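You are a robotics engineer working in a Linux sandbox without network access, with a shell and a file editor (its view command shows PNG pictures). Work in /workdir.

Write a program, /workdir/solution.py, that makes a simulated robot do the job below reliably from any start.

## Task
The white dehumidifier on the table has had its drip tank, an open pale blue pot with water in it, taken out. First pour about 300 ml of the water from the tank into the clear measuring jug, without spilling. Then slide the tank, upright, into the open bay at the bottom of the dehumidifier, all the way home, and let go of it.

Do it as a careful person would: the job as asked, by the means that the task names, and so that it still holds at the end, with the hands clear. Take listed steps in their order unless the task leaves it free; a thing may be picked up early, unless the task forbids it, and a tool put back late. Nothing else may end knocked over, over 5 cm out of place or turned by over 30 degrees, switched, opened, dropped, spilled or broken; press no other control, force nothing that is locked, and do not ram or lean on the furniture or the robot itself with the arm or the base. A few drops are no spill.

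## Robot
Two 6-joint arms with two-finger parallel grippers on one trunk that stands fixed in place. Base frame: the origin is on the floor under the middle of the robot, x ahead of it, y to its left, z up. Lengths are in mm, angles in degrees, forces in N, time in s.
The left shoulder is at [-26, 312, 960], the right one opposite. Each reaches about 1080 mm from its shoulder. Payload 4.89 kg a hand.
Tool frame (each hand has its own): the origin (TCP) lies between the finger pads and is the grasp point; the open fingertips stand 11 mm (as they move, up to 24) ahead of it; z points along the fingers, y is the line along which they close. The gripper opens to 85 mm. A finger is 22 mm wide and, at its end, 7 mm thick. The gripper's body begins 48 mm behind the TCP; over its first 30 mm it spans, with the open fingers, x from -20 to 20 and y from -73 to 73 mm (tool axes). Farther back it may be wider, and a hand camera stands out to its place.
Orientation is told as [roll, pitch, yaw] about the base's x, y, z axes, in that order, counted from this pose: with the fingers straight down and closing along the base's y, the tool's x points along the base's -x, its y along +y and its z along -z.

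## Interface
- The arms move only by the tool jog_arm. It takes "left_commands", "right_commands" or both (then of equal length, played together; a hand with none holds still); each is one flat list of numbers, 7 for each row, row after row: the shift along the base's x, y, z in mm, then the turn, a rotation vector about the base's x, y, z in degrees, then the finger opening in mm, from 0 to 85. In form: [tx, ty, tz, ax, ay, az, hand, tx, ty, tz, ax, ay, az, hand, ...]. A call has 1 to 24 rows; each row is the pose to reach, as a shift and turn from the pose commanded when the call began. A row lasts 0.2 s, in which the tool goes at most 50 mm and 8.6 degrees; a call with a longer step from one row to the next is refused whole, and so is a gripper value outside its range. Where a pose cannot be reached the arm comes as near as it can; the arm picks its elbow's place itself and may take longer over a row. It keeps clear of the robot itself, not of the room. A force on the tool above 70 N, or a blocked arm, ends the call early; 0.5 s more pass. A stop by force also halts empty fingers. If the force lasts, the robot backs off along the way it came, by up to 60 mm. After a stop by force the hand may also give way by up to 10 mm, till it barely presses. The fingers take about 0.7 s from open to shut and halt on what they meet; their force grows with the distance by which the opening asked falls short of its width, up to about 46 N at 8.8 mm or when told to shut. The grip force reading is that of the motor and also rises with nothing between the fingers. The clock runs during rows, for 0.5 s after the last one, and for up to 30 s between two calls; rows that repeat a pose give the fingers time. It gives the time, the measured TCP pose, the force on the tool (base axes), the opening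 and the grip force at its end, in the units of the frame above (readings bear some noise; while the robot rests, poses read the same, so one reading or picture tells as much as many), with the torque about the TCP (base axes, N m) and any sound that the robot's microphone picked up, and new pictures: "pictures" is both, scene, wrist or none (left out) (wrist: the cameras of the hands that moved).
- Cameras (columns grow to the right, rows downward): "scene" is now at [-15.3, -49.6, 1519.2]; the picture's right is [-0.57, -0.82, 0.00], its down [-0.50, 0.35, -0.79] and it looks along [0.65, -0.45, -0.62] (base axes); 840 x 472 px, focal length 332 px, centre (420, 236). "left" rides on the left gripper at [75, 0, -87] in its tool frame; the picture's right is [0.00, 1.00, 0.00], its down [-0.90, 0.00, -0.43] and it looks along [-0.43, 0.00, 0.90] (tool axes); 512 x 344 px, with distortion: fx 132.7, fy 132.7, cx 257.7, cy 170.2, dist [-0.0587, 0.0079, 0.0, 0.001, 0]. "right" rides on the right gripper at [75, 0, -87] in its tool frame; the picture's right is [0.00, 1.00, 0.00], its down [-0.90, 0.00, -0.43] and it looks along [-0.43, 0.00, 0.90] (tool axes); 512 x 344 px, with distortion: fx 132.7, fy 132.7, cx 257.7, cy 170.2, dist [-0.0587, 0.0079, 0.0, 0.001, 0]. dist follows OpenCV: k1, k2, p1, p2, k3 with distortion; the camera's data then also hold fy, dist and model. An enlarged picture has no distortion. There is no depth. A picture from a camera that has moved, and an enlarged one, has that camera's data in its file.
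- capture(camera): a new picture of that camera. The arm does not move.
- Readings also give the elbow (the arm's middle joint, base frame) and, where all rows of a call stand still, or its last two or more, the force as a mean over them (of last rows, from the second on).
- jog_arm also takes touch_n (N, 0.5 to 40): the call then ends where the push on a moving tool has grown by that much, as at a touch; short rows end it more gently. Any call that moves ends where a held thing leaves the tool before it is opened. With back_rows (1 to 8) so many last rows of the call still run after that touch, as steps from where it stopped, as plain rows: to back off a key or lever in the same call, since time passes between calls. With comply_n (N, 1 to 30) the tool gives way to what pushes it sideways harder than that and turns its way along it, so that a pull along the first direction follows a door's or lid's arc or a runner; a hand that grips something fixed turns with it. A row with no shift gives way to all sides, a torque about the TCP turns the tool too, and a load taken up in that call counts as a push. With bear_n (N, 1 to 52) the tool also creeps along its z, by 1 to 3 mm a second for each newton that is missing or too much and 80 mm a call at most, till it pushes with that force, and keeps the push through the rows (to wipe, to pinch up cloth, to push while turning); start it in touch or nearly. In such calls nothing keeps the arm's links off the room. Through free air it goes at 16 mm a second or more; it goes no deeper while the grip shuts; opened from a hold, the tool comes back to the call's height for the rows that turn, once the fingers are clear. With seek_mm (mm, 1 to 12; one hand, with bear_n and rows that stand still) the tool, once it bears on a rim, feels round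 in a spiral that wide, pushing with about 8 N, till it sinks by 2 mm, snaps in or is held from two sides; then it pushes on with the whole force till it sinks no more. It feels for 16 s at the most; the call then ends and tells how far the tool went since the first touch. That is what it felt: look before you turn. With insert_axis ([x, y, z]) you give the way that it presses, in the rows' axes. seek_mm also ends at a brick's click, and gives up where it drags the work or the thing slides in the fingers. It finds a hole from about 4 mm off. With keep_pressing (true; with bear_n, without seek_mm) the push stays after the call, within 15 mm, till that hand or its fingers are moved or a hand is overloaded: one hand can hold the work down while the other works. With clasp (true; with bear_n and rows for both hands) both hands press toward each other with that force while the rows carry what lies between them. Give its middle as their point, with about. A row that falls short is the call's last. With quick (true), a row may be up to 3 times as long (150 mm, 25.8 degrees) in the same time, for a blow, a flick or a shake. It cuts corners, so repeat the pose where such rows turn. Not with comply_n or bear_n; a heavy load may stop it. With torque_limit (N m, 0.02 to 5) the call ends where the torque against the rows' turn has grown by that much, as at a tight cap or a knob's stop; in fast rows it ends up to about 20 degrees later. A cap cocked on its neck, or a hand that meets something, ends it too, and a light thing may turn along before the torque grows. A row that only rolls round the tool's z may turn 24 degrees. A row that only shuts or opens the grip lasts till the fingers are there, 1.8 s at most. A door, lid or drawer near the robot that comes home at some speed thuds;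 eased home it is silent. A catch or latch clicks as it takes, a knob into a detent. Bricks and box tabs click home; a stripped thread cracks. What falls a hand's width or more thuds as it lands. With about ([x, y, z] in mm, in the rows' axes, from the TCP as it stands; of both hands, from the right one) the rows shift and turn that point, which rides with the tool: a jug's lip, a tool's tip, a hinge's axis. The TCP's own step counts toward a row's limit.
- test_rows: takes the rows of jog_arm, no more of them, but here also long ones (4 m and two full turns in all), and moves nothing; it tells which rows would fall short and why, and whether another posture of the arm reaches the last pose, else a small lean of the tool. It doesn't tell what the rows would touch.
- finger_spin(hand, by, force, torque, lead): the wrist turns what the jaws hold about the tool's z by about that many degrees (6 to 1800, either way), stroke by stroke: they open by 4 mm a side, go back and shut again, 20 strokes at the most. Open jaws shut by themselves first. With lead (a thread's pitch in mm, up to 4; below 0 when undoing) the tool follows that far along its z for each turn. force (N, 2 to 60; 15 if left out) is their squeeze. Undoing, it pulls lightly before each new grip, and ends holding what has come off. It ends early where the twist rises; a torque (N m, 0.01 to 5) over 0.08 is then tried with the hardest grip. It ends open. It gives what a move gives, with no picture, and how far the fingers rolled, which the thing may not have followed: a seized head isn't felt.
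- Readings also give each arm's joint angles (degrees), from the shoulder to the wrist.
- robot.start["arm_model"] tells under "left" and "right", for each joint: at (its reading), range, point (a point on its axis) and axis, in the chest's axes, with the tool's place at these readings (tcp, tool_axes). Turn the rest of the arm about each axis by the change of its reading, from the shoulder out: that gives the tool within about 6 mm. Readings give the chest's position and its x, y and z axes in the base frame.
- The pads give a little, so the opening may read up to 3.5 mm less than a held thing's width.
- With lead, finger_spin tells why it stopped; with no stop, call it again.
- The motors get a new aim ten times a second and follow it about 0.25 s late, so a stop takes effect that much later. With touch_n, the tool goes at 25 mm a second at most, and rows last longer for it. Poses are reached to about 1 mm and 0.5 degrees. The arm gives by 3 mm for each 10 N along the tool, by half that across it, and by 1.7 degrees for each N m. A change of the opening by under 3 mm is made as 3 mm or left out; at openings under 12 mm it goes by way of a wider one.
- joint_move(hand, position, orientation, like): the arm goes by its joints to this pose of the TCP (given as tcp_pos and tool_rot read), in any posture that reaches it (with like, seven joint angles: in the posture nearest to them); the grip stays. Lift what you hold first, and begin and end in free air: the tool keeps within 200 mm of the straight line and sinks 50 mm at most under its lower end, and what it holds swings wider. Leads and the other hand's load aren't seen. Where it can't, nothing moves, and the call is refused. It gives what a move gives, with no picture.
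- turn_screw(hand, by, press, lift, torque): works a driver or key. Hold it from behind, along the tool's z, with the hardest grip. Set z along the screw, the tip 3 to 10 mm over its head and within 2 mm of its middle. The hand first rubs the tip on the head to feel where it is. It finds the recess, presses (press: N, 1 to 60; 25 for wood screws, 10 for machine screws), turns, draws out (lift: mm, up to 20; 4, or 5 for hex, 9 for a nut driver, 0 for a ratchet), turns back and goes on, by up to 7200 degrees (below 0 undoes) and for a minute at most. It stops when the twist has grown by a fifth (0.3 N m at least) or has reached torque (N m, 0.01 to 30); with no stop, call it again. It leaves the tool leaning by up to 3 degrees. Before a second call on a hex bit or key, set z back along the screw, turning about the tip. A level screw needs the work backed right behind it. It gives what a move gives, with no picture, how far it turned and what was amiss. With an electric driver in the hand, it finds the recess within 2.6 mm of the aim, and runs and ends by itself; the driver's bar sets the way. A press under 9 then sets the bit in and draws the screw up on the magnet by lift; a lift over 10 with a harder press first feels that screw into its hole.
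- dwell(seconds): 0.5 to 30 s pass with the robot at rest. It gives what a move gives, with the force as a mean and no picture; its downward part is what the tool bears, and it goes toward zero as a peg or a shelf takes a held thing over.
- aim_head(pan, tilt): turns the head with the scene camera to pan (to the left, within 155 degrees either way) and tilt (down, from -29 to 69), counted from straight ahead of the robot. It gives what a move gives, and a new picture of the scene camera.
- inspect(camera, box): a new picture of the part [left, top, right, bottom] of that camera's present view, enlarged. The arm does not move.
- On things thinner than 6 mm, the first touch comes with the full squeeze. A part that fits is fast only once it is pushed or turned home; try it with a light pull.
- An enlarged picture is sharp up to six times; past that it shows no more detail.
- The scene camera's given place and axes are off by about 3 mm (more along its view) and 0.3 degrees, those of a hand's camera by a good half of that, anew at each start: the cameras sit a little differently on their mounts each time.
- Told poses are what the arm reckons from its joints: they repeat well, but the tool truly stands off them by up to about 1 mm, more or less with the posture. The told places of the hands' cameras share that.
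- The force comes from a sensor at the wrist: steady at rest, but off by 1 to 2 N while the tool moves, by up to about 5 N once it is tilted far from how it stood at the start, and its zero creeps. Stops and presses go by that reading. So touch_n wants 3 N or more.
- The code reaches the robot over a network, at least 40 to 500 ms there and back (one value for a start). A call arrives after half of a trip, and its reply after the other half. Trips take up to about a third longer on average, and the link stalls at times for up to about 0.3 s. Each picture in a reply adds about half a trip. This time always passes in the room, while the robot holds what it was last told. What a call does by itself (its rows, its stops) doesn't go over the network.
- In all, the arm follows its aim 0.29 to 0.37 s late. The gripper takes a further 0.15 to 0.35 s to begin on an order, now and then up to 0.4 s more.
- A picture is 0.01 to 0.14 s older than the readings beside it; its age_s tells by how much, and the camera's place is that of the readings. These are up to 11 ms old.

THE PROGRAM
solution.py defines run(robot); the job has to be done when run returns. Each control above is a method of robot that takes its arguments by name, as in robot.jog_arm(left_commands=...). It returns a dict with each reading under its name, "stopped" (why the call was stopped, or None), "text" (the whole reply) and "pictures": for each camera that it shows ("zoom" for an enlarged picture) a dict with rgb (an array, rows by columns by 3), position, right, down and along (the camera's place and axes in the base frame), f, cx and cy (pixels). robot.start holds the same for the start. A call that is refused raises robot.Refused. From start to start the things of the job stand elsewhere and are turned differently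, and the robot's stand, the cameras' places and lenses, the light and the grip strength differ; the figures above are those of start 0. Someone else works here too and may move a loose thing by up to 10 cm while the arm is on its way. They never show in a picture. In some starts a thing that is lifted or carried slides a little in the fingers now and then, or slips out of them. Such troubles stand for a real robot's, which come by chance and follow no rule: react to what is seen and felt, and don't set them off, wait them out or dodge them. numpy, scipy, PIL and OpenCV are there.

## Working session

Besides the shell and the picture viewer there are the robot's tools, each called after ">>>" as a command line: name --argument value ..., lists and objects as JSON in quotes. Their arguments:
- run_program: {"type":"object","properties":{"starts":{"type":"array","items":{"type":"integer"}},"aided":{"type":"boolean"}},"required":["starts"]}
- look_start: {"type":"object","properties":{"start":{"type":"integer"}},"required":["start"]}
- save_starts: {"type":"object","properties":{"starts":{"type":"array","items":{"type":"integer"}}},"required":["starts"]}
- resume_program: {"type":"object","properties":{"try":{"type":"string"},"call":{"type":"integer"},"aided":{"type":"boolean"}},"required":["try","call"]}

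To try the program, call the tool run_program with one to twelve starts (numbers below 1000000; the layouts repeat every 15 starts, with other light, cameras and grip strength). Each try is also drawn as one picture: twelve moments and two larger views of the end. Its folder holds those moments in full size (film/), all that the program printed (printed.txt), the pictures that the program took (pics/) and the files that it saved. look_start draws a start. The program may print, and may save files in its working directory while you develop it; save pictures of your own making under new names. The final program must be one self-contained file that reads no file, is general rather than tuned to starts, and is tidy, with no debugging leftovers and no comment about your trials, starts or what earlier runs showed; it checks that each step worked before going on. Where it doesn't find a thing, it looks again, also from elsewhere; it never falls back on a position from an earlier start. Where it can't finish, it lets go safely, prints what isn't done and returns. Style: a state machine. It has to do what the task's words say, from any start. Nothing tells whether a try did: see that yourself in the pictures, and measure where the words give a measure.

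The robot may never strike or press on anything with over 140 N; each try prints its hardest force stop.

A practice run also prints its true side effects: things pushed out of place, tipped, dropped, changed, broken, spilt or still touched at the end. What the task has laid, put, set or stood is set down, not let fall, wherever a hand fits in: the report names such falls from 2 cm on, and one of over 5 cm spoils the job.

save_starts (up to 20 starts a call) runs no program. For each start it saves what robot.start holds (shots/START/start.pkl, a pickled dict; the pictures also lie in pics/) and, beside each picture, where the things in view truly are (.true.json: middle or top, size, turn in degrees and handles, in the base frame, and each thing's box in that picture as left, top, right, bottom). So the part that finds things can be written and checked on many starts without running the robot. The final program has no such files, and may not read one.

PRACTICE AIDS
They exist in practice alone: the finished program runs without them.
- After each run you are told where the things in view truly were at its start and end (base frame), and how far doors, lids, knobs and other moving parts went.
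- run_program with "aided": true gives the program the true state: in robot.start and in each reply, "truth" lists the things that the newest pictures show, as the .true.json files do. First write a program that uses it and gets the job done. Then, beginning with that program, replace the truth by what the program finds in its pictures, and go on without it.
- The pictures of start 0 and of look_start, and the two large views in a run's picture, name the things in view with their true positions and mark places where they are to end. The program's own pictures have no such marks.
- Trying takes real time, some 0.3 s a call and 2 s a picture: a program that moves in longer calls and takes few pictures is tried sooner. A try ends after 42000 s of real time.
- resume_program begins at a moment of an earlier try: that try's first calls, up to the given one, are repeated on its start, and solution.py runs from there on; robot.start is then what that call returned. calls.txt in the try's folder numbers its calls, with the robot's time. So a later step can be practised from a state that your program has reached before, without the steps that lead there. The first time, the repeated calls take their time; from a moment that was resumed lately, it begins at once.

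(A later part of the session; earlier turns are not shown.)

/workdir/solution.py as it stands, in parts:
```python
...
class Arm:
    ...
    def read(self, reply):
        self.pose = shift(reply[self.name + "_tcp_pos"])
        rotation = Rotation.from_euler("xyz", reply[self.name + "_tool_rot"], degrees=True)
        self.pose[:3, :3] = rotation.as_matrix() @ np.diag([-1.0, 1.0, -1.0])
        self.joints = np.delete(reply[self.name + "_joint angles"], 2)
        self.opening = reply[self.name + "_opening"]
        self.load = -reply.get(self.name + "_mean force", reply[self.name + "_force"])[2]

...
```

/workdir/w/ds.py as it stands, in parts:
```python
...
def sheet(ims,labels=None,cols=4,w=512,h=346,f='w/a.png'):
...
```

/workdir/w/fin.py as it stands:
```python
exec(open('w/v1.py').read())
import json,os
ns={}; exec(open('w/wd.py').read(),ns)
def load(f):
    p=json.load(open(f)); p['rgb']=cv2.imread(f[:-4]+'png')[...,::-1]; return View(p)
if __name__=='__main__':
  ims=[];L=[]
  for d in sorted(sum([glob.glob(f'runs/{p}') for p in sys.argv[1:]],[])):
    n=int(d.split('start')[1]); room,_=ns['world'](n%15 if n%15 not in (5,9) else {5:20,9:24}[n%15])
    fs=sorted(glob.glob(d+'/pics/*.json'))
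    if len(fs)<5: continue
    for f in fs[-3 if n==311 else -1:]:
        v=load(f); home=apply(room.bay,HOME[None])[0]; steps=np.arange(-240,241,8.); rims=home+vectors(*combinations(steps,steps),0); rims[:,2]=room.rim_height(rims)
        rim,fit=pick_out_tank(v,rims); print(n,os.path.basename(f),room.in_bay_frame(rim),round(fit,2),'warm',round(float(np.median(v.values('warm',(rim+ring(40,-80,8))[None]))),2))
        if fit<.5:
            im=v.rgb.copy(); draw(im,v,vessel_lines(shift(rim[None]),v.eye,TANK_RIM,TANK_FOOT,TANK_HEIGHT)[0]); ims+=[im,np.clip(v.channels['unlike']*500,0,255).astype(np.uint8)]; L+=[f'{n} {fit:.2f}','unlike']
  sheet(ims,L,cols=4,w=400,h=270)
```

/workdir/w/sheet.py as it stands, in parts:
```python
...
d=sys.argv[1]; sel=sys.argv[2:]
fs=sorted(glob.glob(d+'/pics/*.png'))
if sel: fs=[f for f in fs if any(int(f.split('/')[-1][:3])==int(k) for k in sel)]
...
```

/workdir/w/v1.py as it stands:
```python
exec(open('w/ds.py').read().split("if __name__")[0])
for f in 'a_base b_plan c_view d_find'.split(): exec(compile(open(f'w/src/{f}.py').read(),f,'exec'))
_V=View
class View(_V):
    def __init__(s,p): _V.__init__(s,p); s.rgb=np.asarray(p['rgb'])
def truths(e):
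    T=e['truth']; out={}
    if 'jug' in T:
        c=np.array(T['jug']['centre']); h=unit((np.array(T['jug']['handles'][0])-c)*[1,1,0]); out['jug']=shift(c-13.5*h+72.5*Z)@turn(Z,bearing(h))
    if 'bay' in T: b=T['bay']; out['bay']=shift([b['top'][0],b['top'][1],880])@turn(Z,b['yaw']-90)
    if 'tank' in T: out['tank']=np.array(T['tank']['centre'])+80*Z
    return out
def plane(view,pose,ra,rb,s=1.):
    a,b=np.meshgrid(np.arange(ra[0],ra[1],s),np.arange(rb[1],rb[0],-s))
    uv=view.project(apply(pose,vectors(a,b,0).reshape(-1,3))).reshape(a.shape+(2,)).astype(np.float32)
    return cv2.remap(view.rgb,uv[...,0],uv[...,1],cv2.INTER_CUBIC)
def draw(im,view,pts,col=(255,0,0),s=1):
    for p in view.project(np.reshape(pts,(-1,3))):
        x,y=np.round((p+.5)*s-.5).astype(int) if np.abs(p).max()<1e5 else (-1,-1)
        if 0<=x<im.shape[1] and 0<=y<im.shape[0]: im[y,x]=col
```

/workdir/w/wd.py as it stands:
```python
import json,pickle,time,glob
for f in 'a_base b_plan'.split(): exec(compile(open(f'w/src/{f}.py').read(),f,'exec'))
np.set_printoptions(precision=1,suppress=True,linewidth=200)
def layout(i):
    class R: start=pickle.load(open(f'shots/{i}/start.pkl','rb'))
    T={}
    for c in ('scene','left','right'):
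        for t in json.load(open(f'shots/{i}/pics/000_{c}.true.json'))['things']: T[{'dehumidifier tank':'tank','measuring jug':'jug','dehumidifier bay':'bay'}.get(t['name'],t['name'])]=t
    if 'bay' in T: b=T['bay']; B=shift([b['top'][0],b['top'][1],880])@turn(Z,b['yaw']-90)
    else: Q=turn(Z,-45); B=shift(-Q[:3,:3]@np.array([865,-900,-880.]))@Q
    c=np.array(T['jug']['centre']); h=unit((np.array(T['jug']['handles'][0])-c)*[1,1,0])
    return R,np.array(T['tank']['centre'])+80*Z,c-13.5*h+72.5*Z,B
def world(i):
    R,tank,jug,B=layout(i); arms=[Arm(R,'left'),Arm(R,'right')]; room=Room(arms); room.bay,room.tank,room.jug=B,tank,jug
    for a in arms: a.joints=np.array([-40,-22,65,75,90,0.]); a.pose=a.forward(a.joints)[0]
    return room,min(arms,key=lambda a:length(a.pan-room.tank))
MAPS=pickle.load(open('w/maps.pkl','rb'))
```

```bash
cd /workdir; cmp solution.py runs/033_start330/solution.py && echo same; cp solution.py keep/solution_033.py; python3 w/lev.py '033_*'; cp w/a.png w/lev.png; python3 - <<'E'
exec(open('w/ds.py').read().split("if __name__")[0])
fs=sorted(glob.glob('runs/033_*/film.png'))
sheet([cv2.imread(f)[600:,660:1260,::-1] for f in fs],[f[14:17] for f in fs],cols=4,w=420,h=280,f='w/end.png')
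E
python3 w/held.py 033_start321 033_start323; grep -n -i "open(\|truth\|pickle\|debug\|start [0-9]" solution.py
```

```text
same
319: 305 ml fit 0.47 108_zoom.json [ 1.   2.1 -1.9]
320: 304 ml fit 0.59 113_zoom.json [-0.5 -0.1 -0.3]
321: 298 ml fit 0.54 218_zoom.json [ 0.7 -1.4 -1. ]
322: 301 ml fit 0.59 115_zoom.json [ 0.4 -0.1 -2.1]
323: 310 ml fit 0.55 220_zoom.json [ 3.1 -1.   1.1]
324: 295 ml fit 0.55 111_zoom.json [ 1.7 -1.9  0.6]
325: 299 ml fit 0.57 111_zoom.json [-2.  -1.5  2.7]
326: 303 ml fit 0.55 118_zoom.json [ 1.4 -4.8 -0.7]
327: 301 ml fit 0.42 145_zoom.json [-2.1 -1.   1.6]
328: 297 ml fit 0.45 082_zoom.json [ 2.5 -2.1 -1.2]
329: 300 ml fit 0.47 114_zoom.json [-0.7 -0.1  1.1]
330: 292 ml fit 0.60 111_zoom.json [ 2.8 -1.  -3.2]
033_start321 | | | | | | t56/1deg/h39:1 t64/1deg/h40:1 t70/1deg/h41:42 | t99/0deg/h39:1 t106/1deg/h41:41 | | t136/1deg/h40:1 t143/0deg/h39:1 t147/0deg/h42:2 t157/0deg/h41:1 t168/1deg/h41:42 | t200/0deg/h39:40 | | t230/0deg/h39:1 t237/0deg/h40:1 t242/1deg/h40:1 t252/0deg/h41:6 t263/1deg/h40:5 t272/53deg/h105:5 t303/1deg/h73:5 t314/0deg/h44:8 t323/0deg/h47:8 t334/0deg/h46:7 t343/62deg/h100:7 t369/0deg/h75:13 t379/0deg/h52:17 t389/0deg/h56:16 | t428/28deg/h45:15 t433/28deg/h53:7
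033_start323 | | | | | | t50/1deg/h39:1 t58/0deg/h40:1 t62/1deg/h40:1 t71/0deg/h40:2 t82/0deg/h43:43 | t114/1deg/h39:37 | | t144/0deg/h41:0 | t156/0deg/h40:6 t165/1deg/h43:6 t176/1deg/h43:18 t184/51deg/h113:17 t214/0deg/h85:17 t225/1deg/h54:18 t234/0deg/h55:18 | t262/1deg/h40:1 t265/1deg/h41:1 t275/0deg/h40:1 t286/0deg/h40:1 t295/60deg/h96:0 t318/1deg/h73:6 t328/0deg/h44:6 t338/0deg/h44:6 t348/0deg/h45:6 t356/62deg/h96:6 t380/0deg/h75:6 t390/0deg/h43:6 t399/0deg/h43:6 | t444/28deg/h48:21 t448/28deg/h56:20
```

View /workdir/w/lev.png

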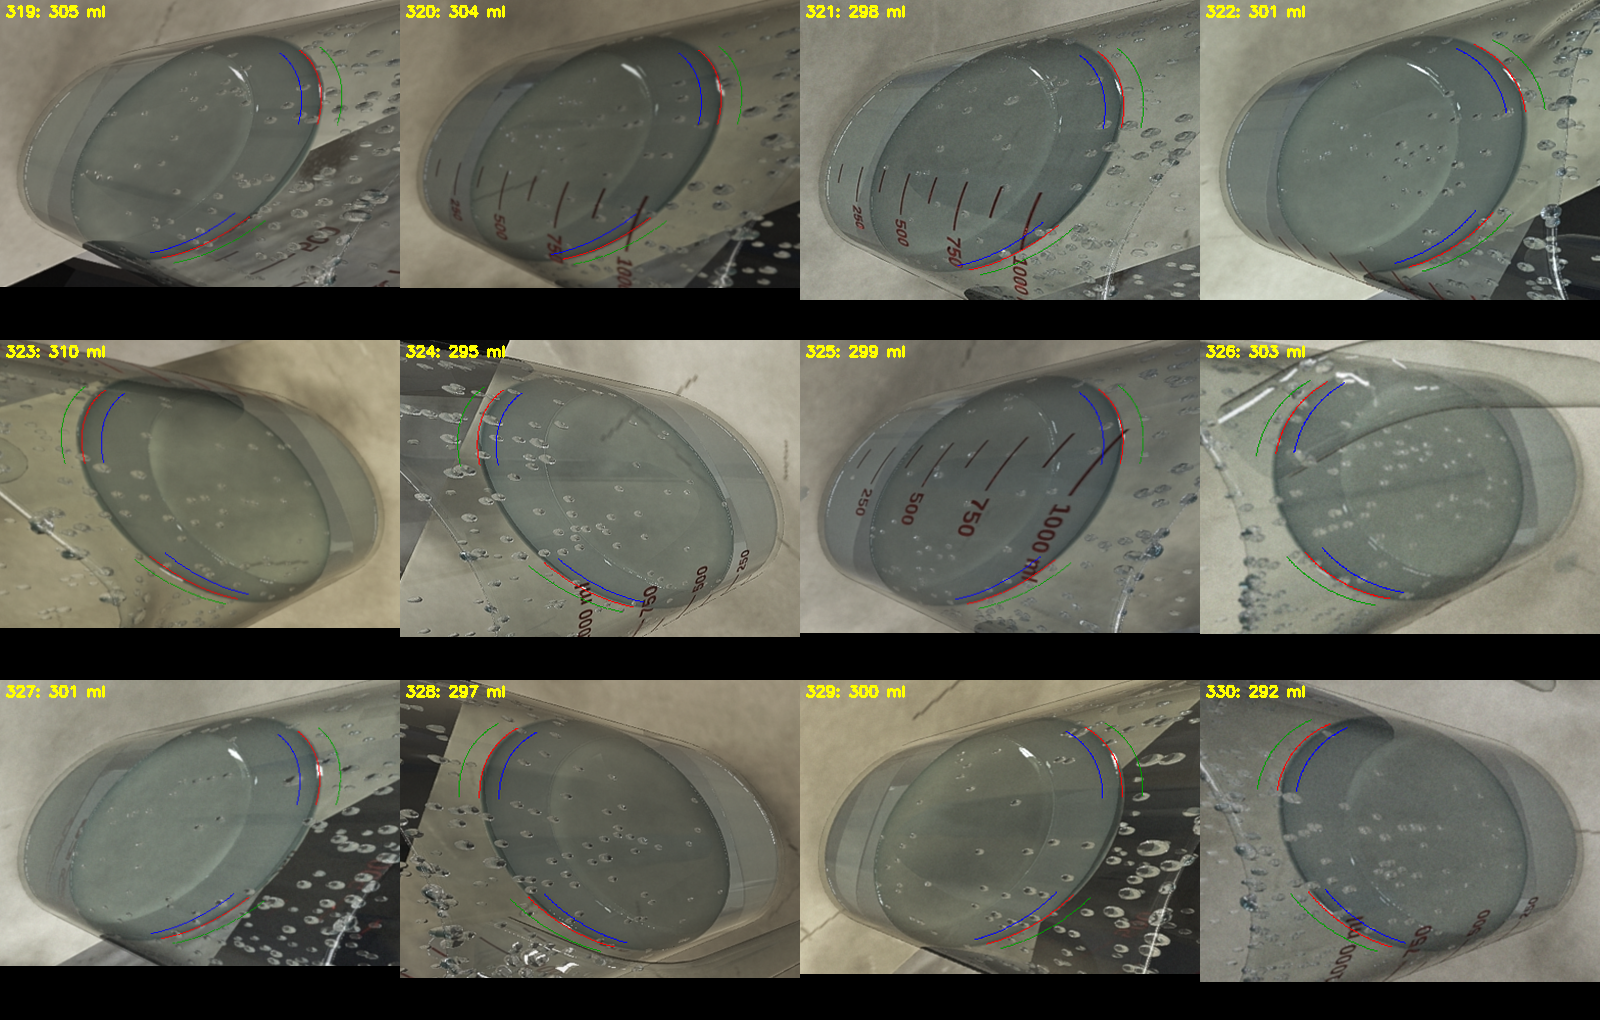

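View /workdir/w/end.png

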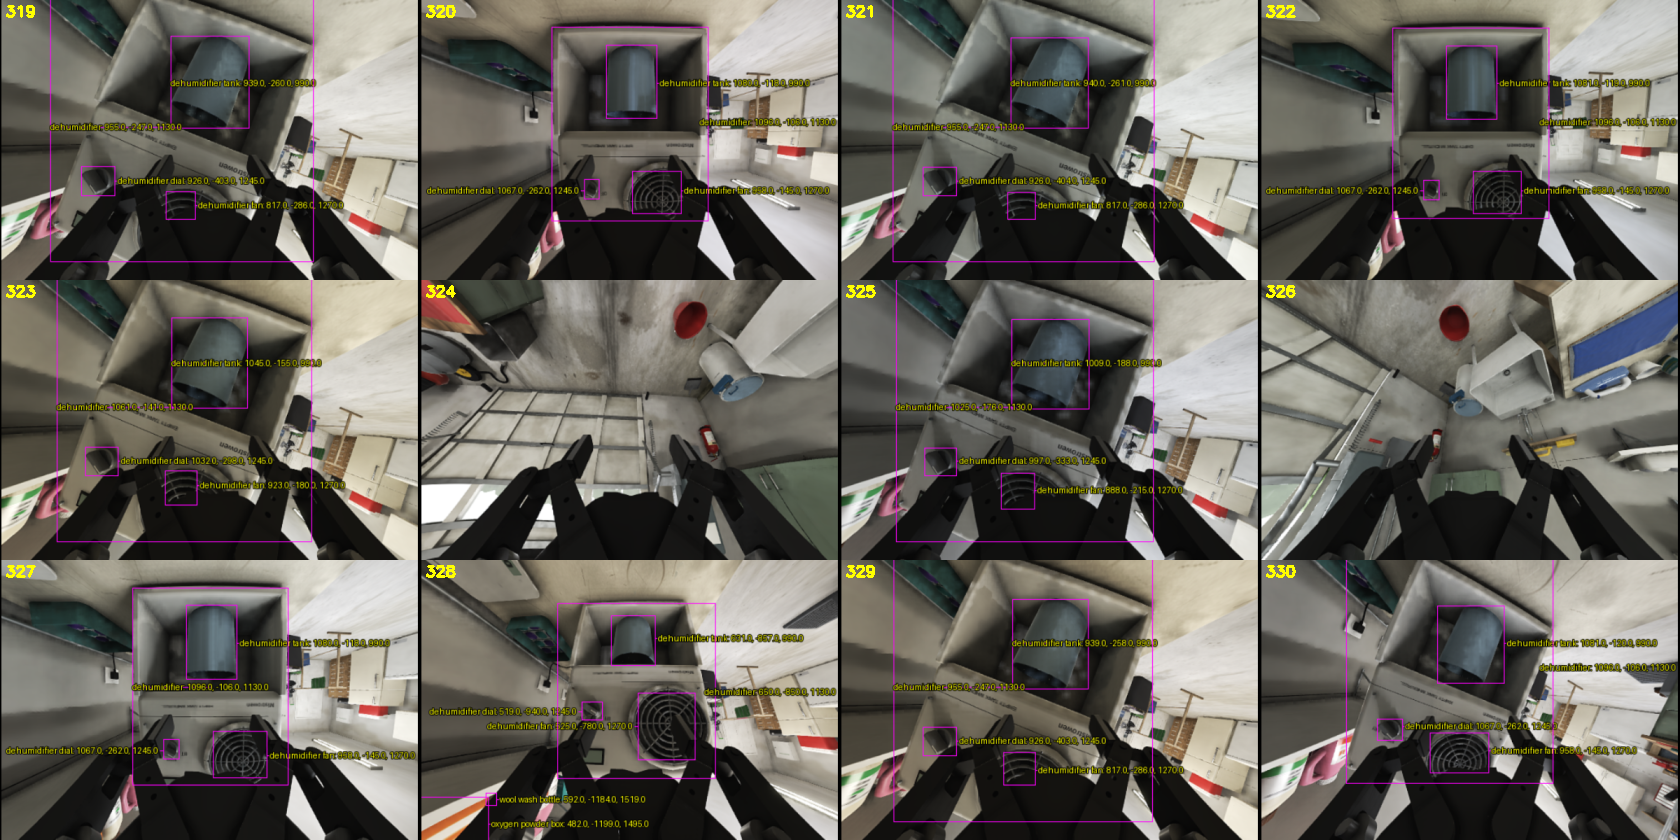

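>>> run_program --starts '[303,331,332,333,70001,70002,70003,70004,70005,70006,70007]'

```text
start 303: the program ran to its end; ended at 362 s after 168 calls; force stops 0; side effects: none; picture: runs/034_start303/film.png
truly, at the start (base frame, mm): dehumidifier tank middle [889.0, -589.0, 960.0], turned -92.0 degrees; measuring jug middle [592.0, -456.0, 952.0], turned -141.0 degrees; dehumidifier bay top [1071.0, -272.0, 910.0], turned -45.0 degrees
truly, at the end (base frame, mm): dehumidifier tank middle [1080.0, -260.0, 990.0], turned -139.0 degrees; measuring jug middle [592.0, -456.0, 952.0], turned -141.0 degrees; dehumidifier fan middle [958.0, -286.0, 1270.0], turned to 0.0 degrees (shut 0.0, open 360.0); dehumidifier dial middle [1067.0, -404.0, 1245.0], turned to 0.0 degrees (shut 0.0, open 120.0); dehumidifier middle [1096.0, -247.0, 1130.0], turned -45.0 degrees
truly, parts that move: dehumidifier fan turns from 0 (shut) to 360 (open) degrees: -0 at the start, -0 to -0 on the way, 0 at the end; dehumidifier dial turns from 0 (shut) to 120 (open) degrees: 0 at the start, 0 to 0 on the way, 0 at the end; laundry scale tare button slides from 0 (shut) to 2 (open) mm: -0 at the start, -0 to -0 on the way, -0 at the end
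pour: the tank has slid 19 mm in the fingers
measure: the tank has slid 58 mm in the fingers
The jug holds about 294 ml.
The tank is home in the bay.

start 331: the program ran to its end; ended at 307 s after 128 calls; force stops 0; side effects: none; picture: runs/034_start331/film.png
truly, at the start (base frame, mm): dehumidifier tank middle [760.0, -368.0, 960.0], turned 51.0 degrees; measuring jug middle [404.0, -634.0, 952.0], turned 131.0 degrees; dehumidifier bay top [1071.0, -201.0, 910.0], turned -45.0 degrees
truly, at the end (base frame, mm): dehumidifier tank middle [1083.0, -193.0, 990.0], turned 94.0 degrees; measuring jug middle [404.0, -634.0, 952.0], turned 131.0 degrees; dehumidifier fan middle [958.0, -215.0, 1270.0], turned to 0.0 degrees (shut 0.0, open 360.0); dehumidifier dial middle [1067.0, -333.0, 1245.0], turned to 0.0 degrees (shut 0.0, open 120.0); dehumidifier middle [1096.0, -176.0, 1130.0], turned -45.0 degrees
truly, parts that move: dehumidifier fan turns from 0 (shut) to 360 (open) degrees: -0 at the start, -0 to -0 on the way, 0 at the end; dehumidifier dial turns from 0 (shut) to 120 (open) degrees: 0 at the start, 0 to 0 on the way, 0 at the end; laundry scale tare button slides from 0 (shut) to 2 (open) mm: -0 at the start, -0 to -0 on the way, -0 at the end
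The jug holds about 296 ml.
The tank is home in the bay.

start 332: the program ran to its end; ended at 501 s after 225 calls; force stops 0; side effects: none; picture: runs/034_start332/film.png
truly, at the start (base frame, mm): dehumidifier tank middle [895.0, -360.0, 960.0], turned 34.0 degrees; measuring jug middle [535.0, -477.0, 952.0], turned -31.0 degrees; dehumidifier bay top [1071.0, -130.0, 910.0], turned -45.0 degrees
truly, at the end (base frame, mm): dehumidifier tank middle [1081.0, -119.0, 990.0], turned 147.0 degrees; measuring jug middle [535.0, -477.0, 952.0], turned -31.0 degrees; dehumidifier fan middle [958.0, -145.0, 1270.0], turned to 0.0 degrees (shut 0.0, open 360.0); dehumidifier dial middle [1067.0, -262.0, 1245.0], turned to 0.0 degrees (shut 0.0, open 120.0); dehumidifier middle [1096.0, -106.0, 1130.0], turned -45.0 degrees; lint roller middle [778.0, -551.0, 906.0], turned -45.0 degrees
truly, parts that move: dehumidifier fan turns from 0 (shut) to 360 (open) degrees: -0 at the start, -0 to -0 on the way, 0 at the end; dehumidifier dial turns from 0 (shut) to 120 (open) degrees: 0 at the start, 0 to 0 on the way, 0 at the end; laundry scale tare button slides from 0 (shut) to 2 (open) mm: -0 at the start, -0 to -0 on the way, -0 at the end
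measure: the tank sits too low in the fingers for pouring
pick: the tank has slid 22 mm in the fingers
pick: the tank has slid 40 mm in the fingers
pour: the tank has slid 39 mm in the fingers
The jug holds about 292 ml.
The tank is home in the bay.

start 333: the program ran to its end; ended at 303 s after 121 calls; force stops 0; side effects: none; picture: runs/034_start333/film.png
truly, at the start (base frame, mm): dehumidifier tank middle [889.0, -589.0, 960.0], turned -92.0 degrees; measuring jug middle [593.0, -456.0, 952.0], turned -141.0 degrees; dehumidifier bay top [1071.0, -272.0, 910.0], turned -45.0 degrees
truly, at the end (base frame, mm): dehumidifier tank middle [1079.0, -260.0, 990.0], turned -55.0 degrees; measuring jug middle [593.0, -456.0, 952.0], turned -141.0 degrees; dehumidifier fan middle [958.0, -286.0, 1270.0], turned to 0.0 degrees (shut 0.0, open 360.0); dehumidifier dial middle [1067.0, -403.0, 1245.0], turned to 0.0 degrees (shut 0.0, open 120.0); dehumidifier middle [1096.0, -247.0, 1130.0], turned -45.0 degrees
truly, parts that move: dehumidifier fan turns from 0 (shut) to 360 (open) degrees: -0 at the start, -0 to -0 on the way, 0 at the end; dehumidifier dial turns from 0 (shut) to 120 (open) degrees: 0 at the start, 0 to 0 on the way, 0 at the end; laundry scale tare button slides from 0 (shut) to 2 (open) mm: -0 at the start, -0 to -0 on the way, -0 at the end; stain spray trigger turns from 0 (shut) to 20 (open) degrees: -0 at the start, -0 to -0 on the way, -0 at the end
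The jug holds about 296 ml.
The tank is home in the bay.

start 70001: the program ran to its end; ended at 414 s after 165 calls; force stops 0; side effects: none; picture: runs/034_start70001/film.png
truly, at the start (base frame, mm): dehumidifier tank middle [884.0, 510.0, 960.0], turned 14.0 degrees; measuring jug middle [721.0, 170.0, 952.0], turned 111.0 degrees; dehumidifier bay top [850.0, 865.0, 910.0], turned 0.0 degrees
truly, at the end (base frame, mm): dehumidifier tank middle [846.0, 880.0, 990.0], turned 67.0 degrees; measuring jug middle [721.0, 170.0, 952.0], turned 111.0 degrees; dehumidifier fan middle [780.0, 775.0, 1270.0], turned to -0.0 degrees (shut 0.0, open 360.0); dehumidifier dial middle [940.0, 769.0, 1245.0], turned to 0.0 degrees (shut 0.0, open 120.0); dehumidifier middle [850.0, 900.0, 1130.0], turned 0.0 degrees
truly, parts that move: dehumidifier fan turns from 0 (shut) to 360 (open) degrees: -0 at the start, -0 to -0 on the way, -0 at the end; dehumidifier dial turns from 0 (shut) to 120 (open) degrees: 0 at the start, 0 to 0 on the way, 0 at the end; laundry scale tare button slides from 0 (shut) to 2 (open) mm: -0 at the start, -0 to -0 on the way, -0 at the end; stain spray trigger turns from 0 (shut) to 20 (open) degrees: -0 at the start, -0 to -0 on the way, -0 at the end
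measure: the tank has slid 46 mm in the fingers
enter_bay: the tank has slipped out of the fingers
The jug holds about 298 ml.
The tank is home in the bay.

start 70002: the program ran to its end; ended at 353 s after 124 calls; force stops 0; side effects: none; picture: runs/034_start70002/film.png
truly, at the start (base frame, mm): dehumidifier tank middle [974.0, -364.0, 960.0], turned 129.0 degrees; measuring jug middle [448.0, -479.0, 952.0], turned -101.0 degrees; dehumidifier bay top [1071.0, -130.0, 910.0], turned -45.0 degrees
truly, at the end (base frame, mm): dehumidifier tank middle [1081.0, -119.0, 990.0], turned 148.0 degrees; measuring jug middle [448.0, -479.0, 952.0], turned -101.0 degrees; dehumidifier fan middle [958.0, -145.0, 1270.0], turned to 0.0 degrees (shut 0.0, open 360.0); dehumidifier dial middle [1067.0, -262.0, 1245.0], turned to 0.0 degrees (shut 0.0, open 120.0); dehumidifier middle [1096.0, -106.0, 1130.0], turned -45.0 degrees; lint roller middle [778.0, -551.0, 906.0], turned -45.0 degrees
truly, parts that move: dehumidifier fan turns from 0 (shut) to 360 (open) degrees: -0 at the start, -0 to -0 on the way, 0 at the end; dehumidifier dial turns from 0 (shut) to 120 (open) degrees: 0 at the start, 0 to 0 on the way, 0 at the end; laundry scale tare button slides from 0 (shut) to 2 (open) mm: -0 at the start, -0 to -0 on the way, -0 at the end
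The jug holds about 300 ml.
The tank is home in the bay.

start 70003: the program ran to its end; ended at 321 s after 140 calls; force stops 0; side effects: none; picture: runs/034_start70003/film.png
truly, at the start (base frame, mm): dehumidifier tank middle [383.0, -963.0, 960.0], turned 14.0 degrees; measuring jug middle [225.0, -704.0, 952.0], turned -77.0 degrees; dehumidifier bay top [615.0, -850.0, 910.0], turned -90.0 degrees; driver charger middle [-229.0, 3380.0, 936.0], turned 0.0 degrees; dehumidifier fan middle [525.0, -780.0, 1270.0], turned to -0.0 degrees (shut 0.0, open 360.0)
truly, at the end (base frame, mm): dehumidifier tank middle [631.0, -852.0, 990.0], turned 16.0 degrees; measuring jug middle [225.0, -704.0, 952.0], turned -77.0 degrees; driver charger middle [-229.0, 3380.0, 936.0], turned 0.0 degrees; dehumidifier fan middle [525.0, -780.0, 1270.0], turned to -0.0 degrees (shut 0.0, open 360.0); dehumidifier dial middle [519.0, -940.0, 1245.0], turned to 0.0 degrees (shut 0.0, open 120.0); dehumidifier middle [650.0, -850.0, 1130.0], turned -90.0 degrees; static spray can middle [362.0, -1185.0, 1505.0], turned -179.0 degrees; oxygen powder box middle [482.0, -1199.0, 1495.0], turned -179.0 degrees; wool wash bottle middle [592.0, -1184.0, 1519.0], turned -180.0 degrees
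truly, parts that move: dehumidifier fan turns from 0 (shut) to 360 (open) degrees: -0 at the start, -0 to -0 on the way, -0 at the end; dehumidifier dial turns from 0 (shut) to 120 (open) degrees: 0 at the start, 0 to 0 on the way, 0 at the end; stain spray trigger turns from 0 (shut) to 20 (open) degrees: -0 at the start, -0 to -0 on the way, -0 at the end; laundry scale tare button slides from 0 (shut) to 2 (open) mm: -0 at the start, -0 to -0 on the way, -0 at the end
pick: the tank has slid 31 mm in the fingers
measure: the tank sits too low in the fingers for pouring
The jug holds about 289 ml.
The tank is home in the bay.

start 70004: the program ran to its end; ended at 294 s after 125 calls; force stops 0; side effects: none; picture: runs/034_start70004/film.png
truly, at the start (base frame, mm): dehumidifier tank middle [825.0, -457.0, 960.0], turned -90.0 degrees; measuring jug middle [388.0, -512.0, 952.0], turned -141.0 degrees; dehumidifier bay top [930.0, -272.0, 910.0], turned -45.0 degrees
truly, at the end (base frame, mm): dehumidifier tank middle [941.0, -259.0, 990.0], turned -71.0 degrees; measuring jug middle [388.0, -512.0, 952.0], turned -141.0 degrees; dehumidifier fan middle [817.0, -286.0, 1270.0], turned to 0.0 degrees (shut 0.0, open 360.0); dehumidifier dial middle [926.0, -403.0, 1245.0], turned to 0.0 degrees (shut 0.0, open 120.0); dehumidifier middle [955.0, -247.0, 1130.0], turned -45.0 degrees
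truly, parts that move: dehumidifier fan turns from 0 (shut) to 360 (open) degrees: -0 at the start, -0 to -0 on the way, 0 at the end; dehumidifier dial turns from 0 (shut) to 120 (open) degrees: 0 at the start, 0 to 0 on the way, 0 at the end; laundry scale tare button slides from 0 (shut) to 2 (open) mm: -0 at the start, -0 to -0 on the way, -0 at the end
The jug holds about 314 ml.
The tank is home in the bay.

start 70005: the program ran to its end; ended at 305 s after 121 calls; force stops 0; side effects: none; picture: runs/034_start70005/film.png
truly, at the start (base frame, mm): dehumidifier tank middle [977.0, -317.0, 960.0], turned -38.0 degrees; measuring jug middle [490.0, -458.0, 952.0], turned 89.0 degrees; dehumidifier bay top [1071.0, -130.0, 910.0], turned -45.0 degrees
truly, at the end (base frame, mm): dehumidifier tank middle [1082.0, -120.0, 990.0], turned 42.0 degrees; measuring jug middle [490.0, -458.0, 952.0], turned 89.0 degrees; dehumidifier dial middle [1067.0, -262.0, 1245.0], turned to 0.0 degrees (shut 0.0, open 120.0); dehumidifier fan middle [958.0, -145.0, 1270.0], turned to -0.0 degrees (shut 0.0, open 360.0); dehumidifier middle [1096.0, -106.0, 1130.0], turned -45.0 degrees; lint roller middle [778.0, -551.0, 906.0], turned -45.0 degrees
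truly, parts that move: dehumidifier fan turns from 0 (shut) to 360 (open) degrees: -0 at the start, -0 to -0 on the way, -0 at the end; dehumidifier dial turns from 0 (shut) to 120 (open) degrees: 0 at the start, 0 to 0 on the way, 0 at the end; laundry scale tare button slides from 0 (shut) to 2 (open) mm: -0 at the start, -0 to -0 on the way, -0 at the end
The jug holds about 303 ml.
The tank is home in the bay.

start 70006: the program ran to its end; ended at 324 s after 121 calls; force stops 0; side effects: none; picture: runs/034_start70006/film.png
truly, at the start (base frame, mm): dehumidifier tank middle [760.0, -368.0, 960.0], turned 51.0 degrees; measuring jug middle [403.0, -634.0, 952.0], turned 131.0 degrees
truly, at the end (base frame, mm): dehumidifier tank middle [1080.0, -190.0, 990.0], turned 75.0 degrees; measuring jug middle [403.0, -634.0, 952.0], turned 131.0 degrees; dehumidifier fan middle [958.0, -216.0, 1270.0], turned to 0.0 degrees (shut 0.0, open 360.0); dehumidifier dial middle [1067.0, -333.0, 1245.0], turned to 0.0 degrees (shut 0.0, open 120.0); dehumidifier middle [1096.0, -177.0, 1130.0], turned -45.0 degrees
truly, parts that move: dehumidifier fan turns from 0 (shut) to 360 (open) degrees: -0 at the start, -0 to -0 on the way, 0 at the end; dehumidifier dial turns from 0 (shut) to 120 (open) degrees: 0 at the start, 0 to 0 on the way, 0 at the end; laundry scale tare button slides from 0 (shut) to 2 (open) mm: -0 at the start, -0 to -0 on the way, -0 at the end
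The jug holds about 293 ml.
The tank is home in the bay.

start 70007: the program ran to its end; ended at 315 s after 124 calls; force stops 0; side effects: none; picture: runs/034_start70007/film.png
truly, at the start (base frame, mm): dehumidifier tank middle [895.0, -360.0, 960.0], turned 34.0 degrees; measuring jug middle [535.0, -477.0, 952.0], turned -31.0 degrees; dehumidifier bay top [1071.0, -130.0, 910.0], turned -45.0 degrees
truly, at the end (base frame, mm): dehumidifier tank middle [1081.0, -120.0, 990.0], turned 49.0 degrees; measuring jug middle [535.0, -477.0, 952.0], turned -31.0 degrees; dehumidifier dial middle [1067.0, -262.0, 1245.0], turned to 0.0 degrees (shut 0.0, open 120.0); dehumidifier fan middle [958.0, -145.0, 1270.0], turned to -0.0 degrees (shut 0.0, open 360.0); dehumidifier middle [1096.0, -106.0, 1130.0], turned -45.0 degrees; lint roller middle [778.0, -551.0, 906.0], turned -45.0 degrees
truly, parts that move: dehumidifier fan turns from 0 (shut) to 360 (open) degrees: -0 at the start, -0 to -0 on the way, -0 at the end; dehumidifier dial turns from 0 (shut) to 120 (open) degrees: 0 at the start, 0 to 0 on the way, 0 at the end; laundry scale tare button slides from 0 (shut) to 2 (open) mm: -0 at the start, -0 to -0 on the way, -0 at the end
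The jug holds about 298 ml.
The tank is home in the bay.
```

```bash
cd /workdir; cmp solution.py runs/034_start70007/solution.py && echo same; python3 w/lev.py '034_*' | cut -d' ' -f1-5 | tr '\n' ';'; python3 - <<'E'
exec(open('w/ds.py').read().split("if __name__")[0])
a=cv2.imread('w/a.png'); cv2.imwrite('w/lev.png',cv2.resize(a,None,fx=.8,fy=.8,interpolation=cv2.INTER_AREA))
ds=['runs/033_start324','runs/033_start326']+sorted(glob.glob('runs/034_*'))
fs=[sorted(glob.glob(d+'/pics/*.png'))[-1] for d in ds]+sorted(glob.glob('runs/034_start70001/pics/*.png'))[-7:-4]
sheet([cv2.imread(f)[...,::-1] for f in fs],[f.split('start')[1].replace('/pics/',' ')[:-4] for f in fs],cols=4,w=320,h=216,f='w/end.png')
E
echo; grep -c "slid\|slipped\|too low" runs/03[34]_*/printed.txt | grep -v ":0"
```

```text
same
303: 294 ml fit 0.44;331: 295 ml fit 0.58;332: 291 ml fit 0.64;333: 298 ml fit 0.42;70001: 305 ml fit 0.57;70002: 301 ml fit 0.41;70003: 286 ml fit 0.51;70004: 288 ml fit 0.38;70005: 303 ml fit 0.58;70006: 293 ml fit 0.50;70007: 299 ml fit 0.58;
runs/033_start321/printed.txt:4
runs/033_start323/printed.txt:3
runs/034_start303/printed.txt:2
runs/034_start332/printed.txt:4
runs/034_start70001/printed.txt:2
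runs/034_start70003/printed.txt:2
```

View /workdir/w/lev.png

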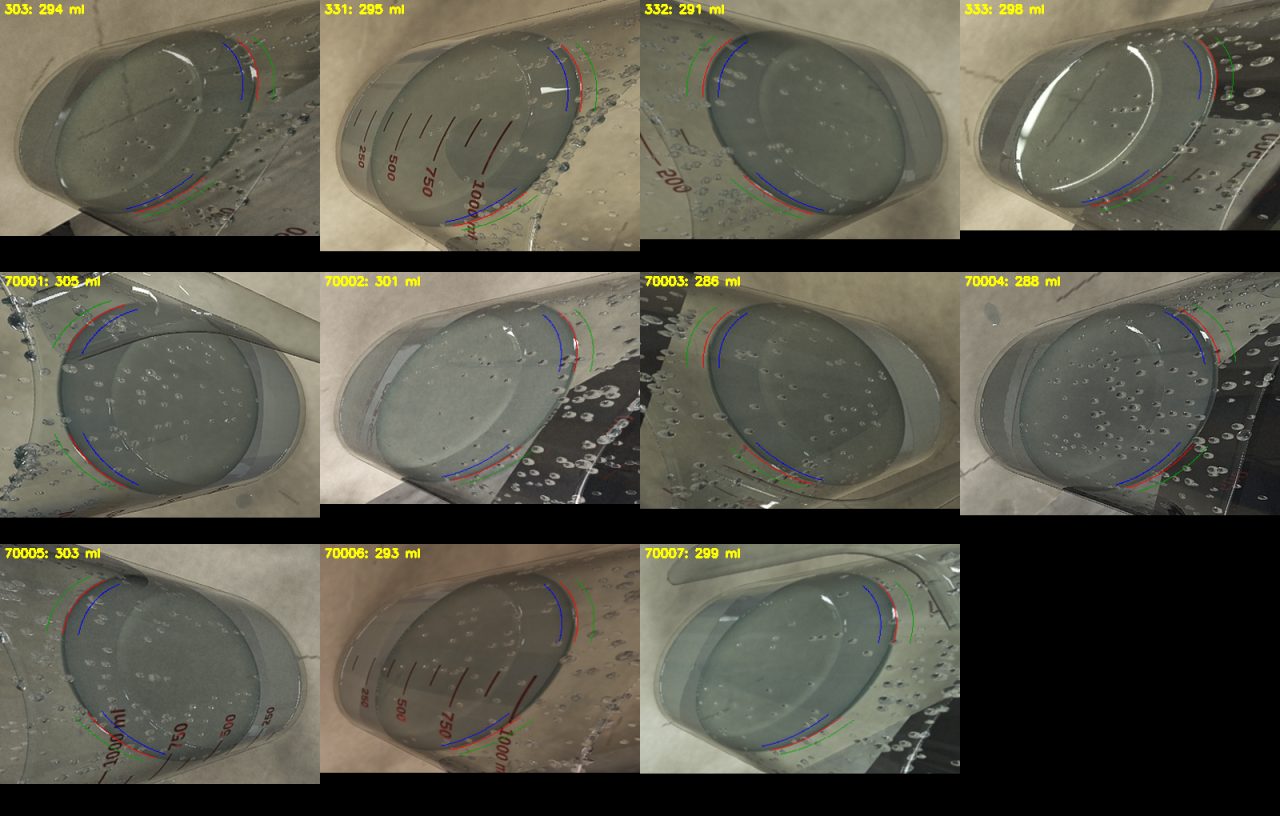

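View /workdir/w/end.png

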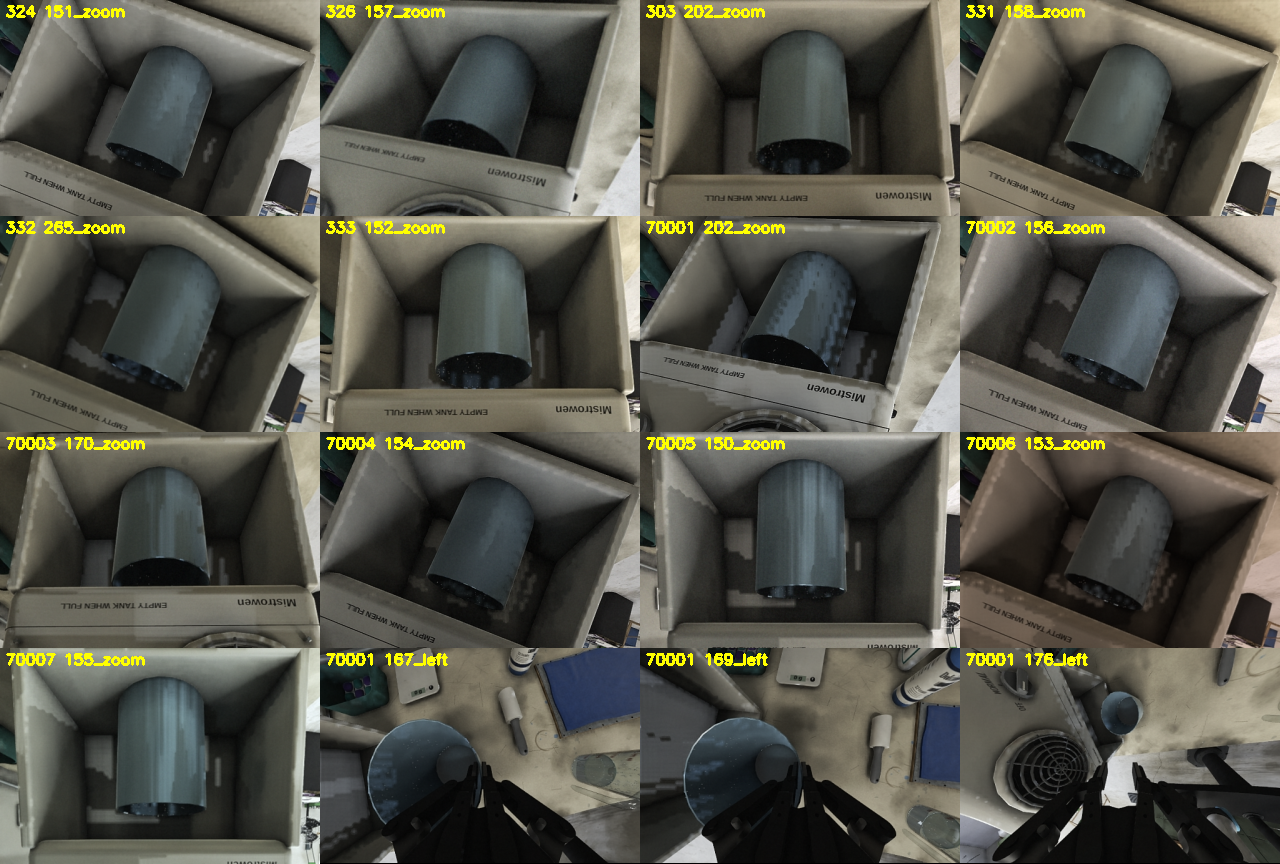

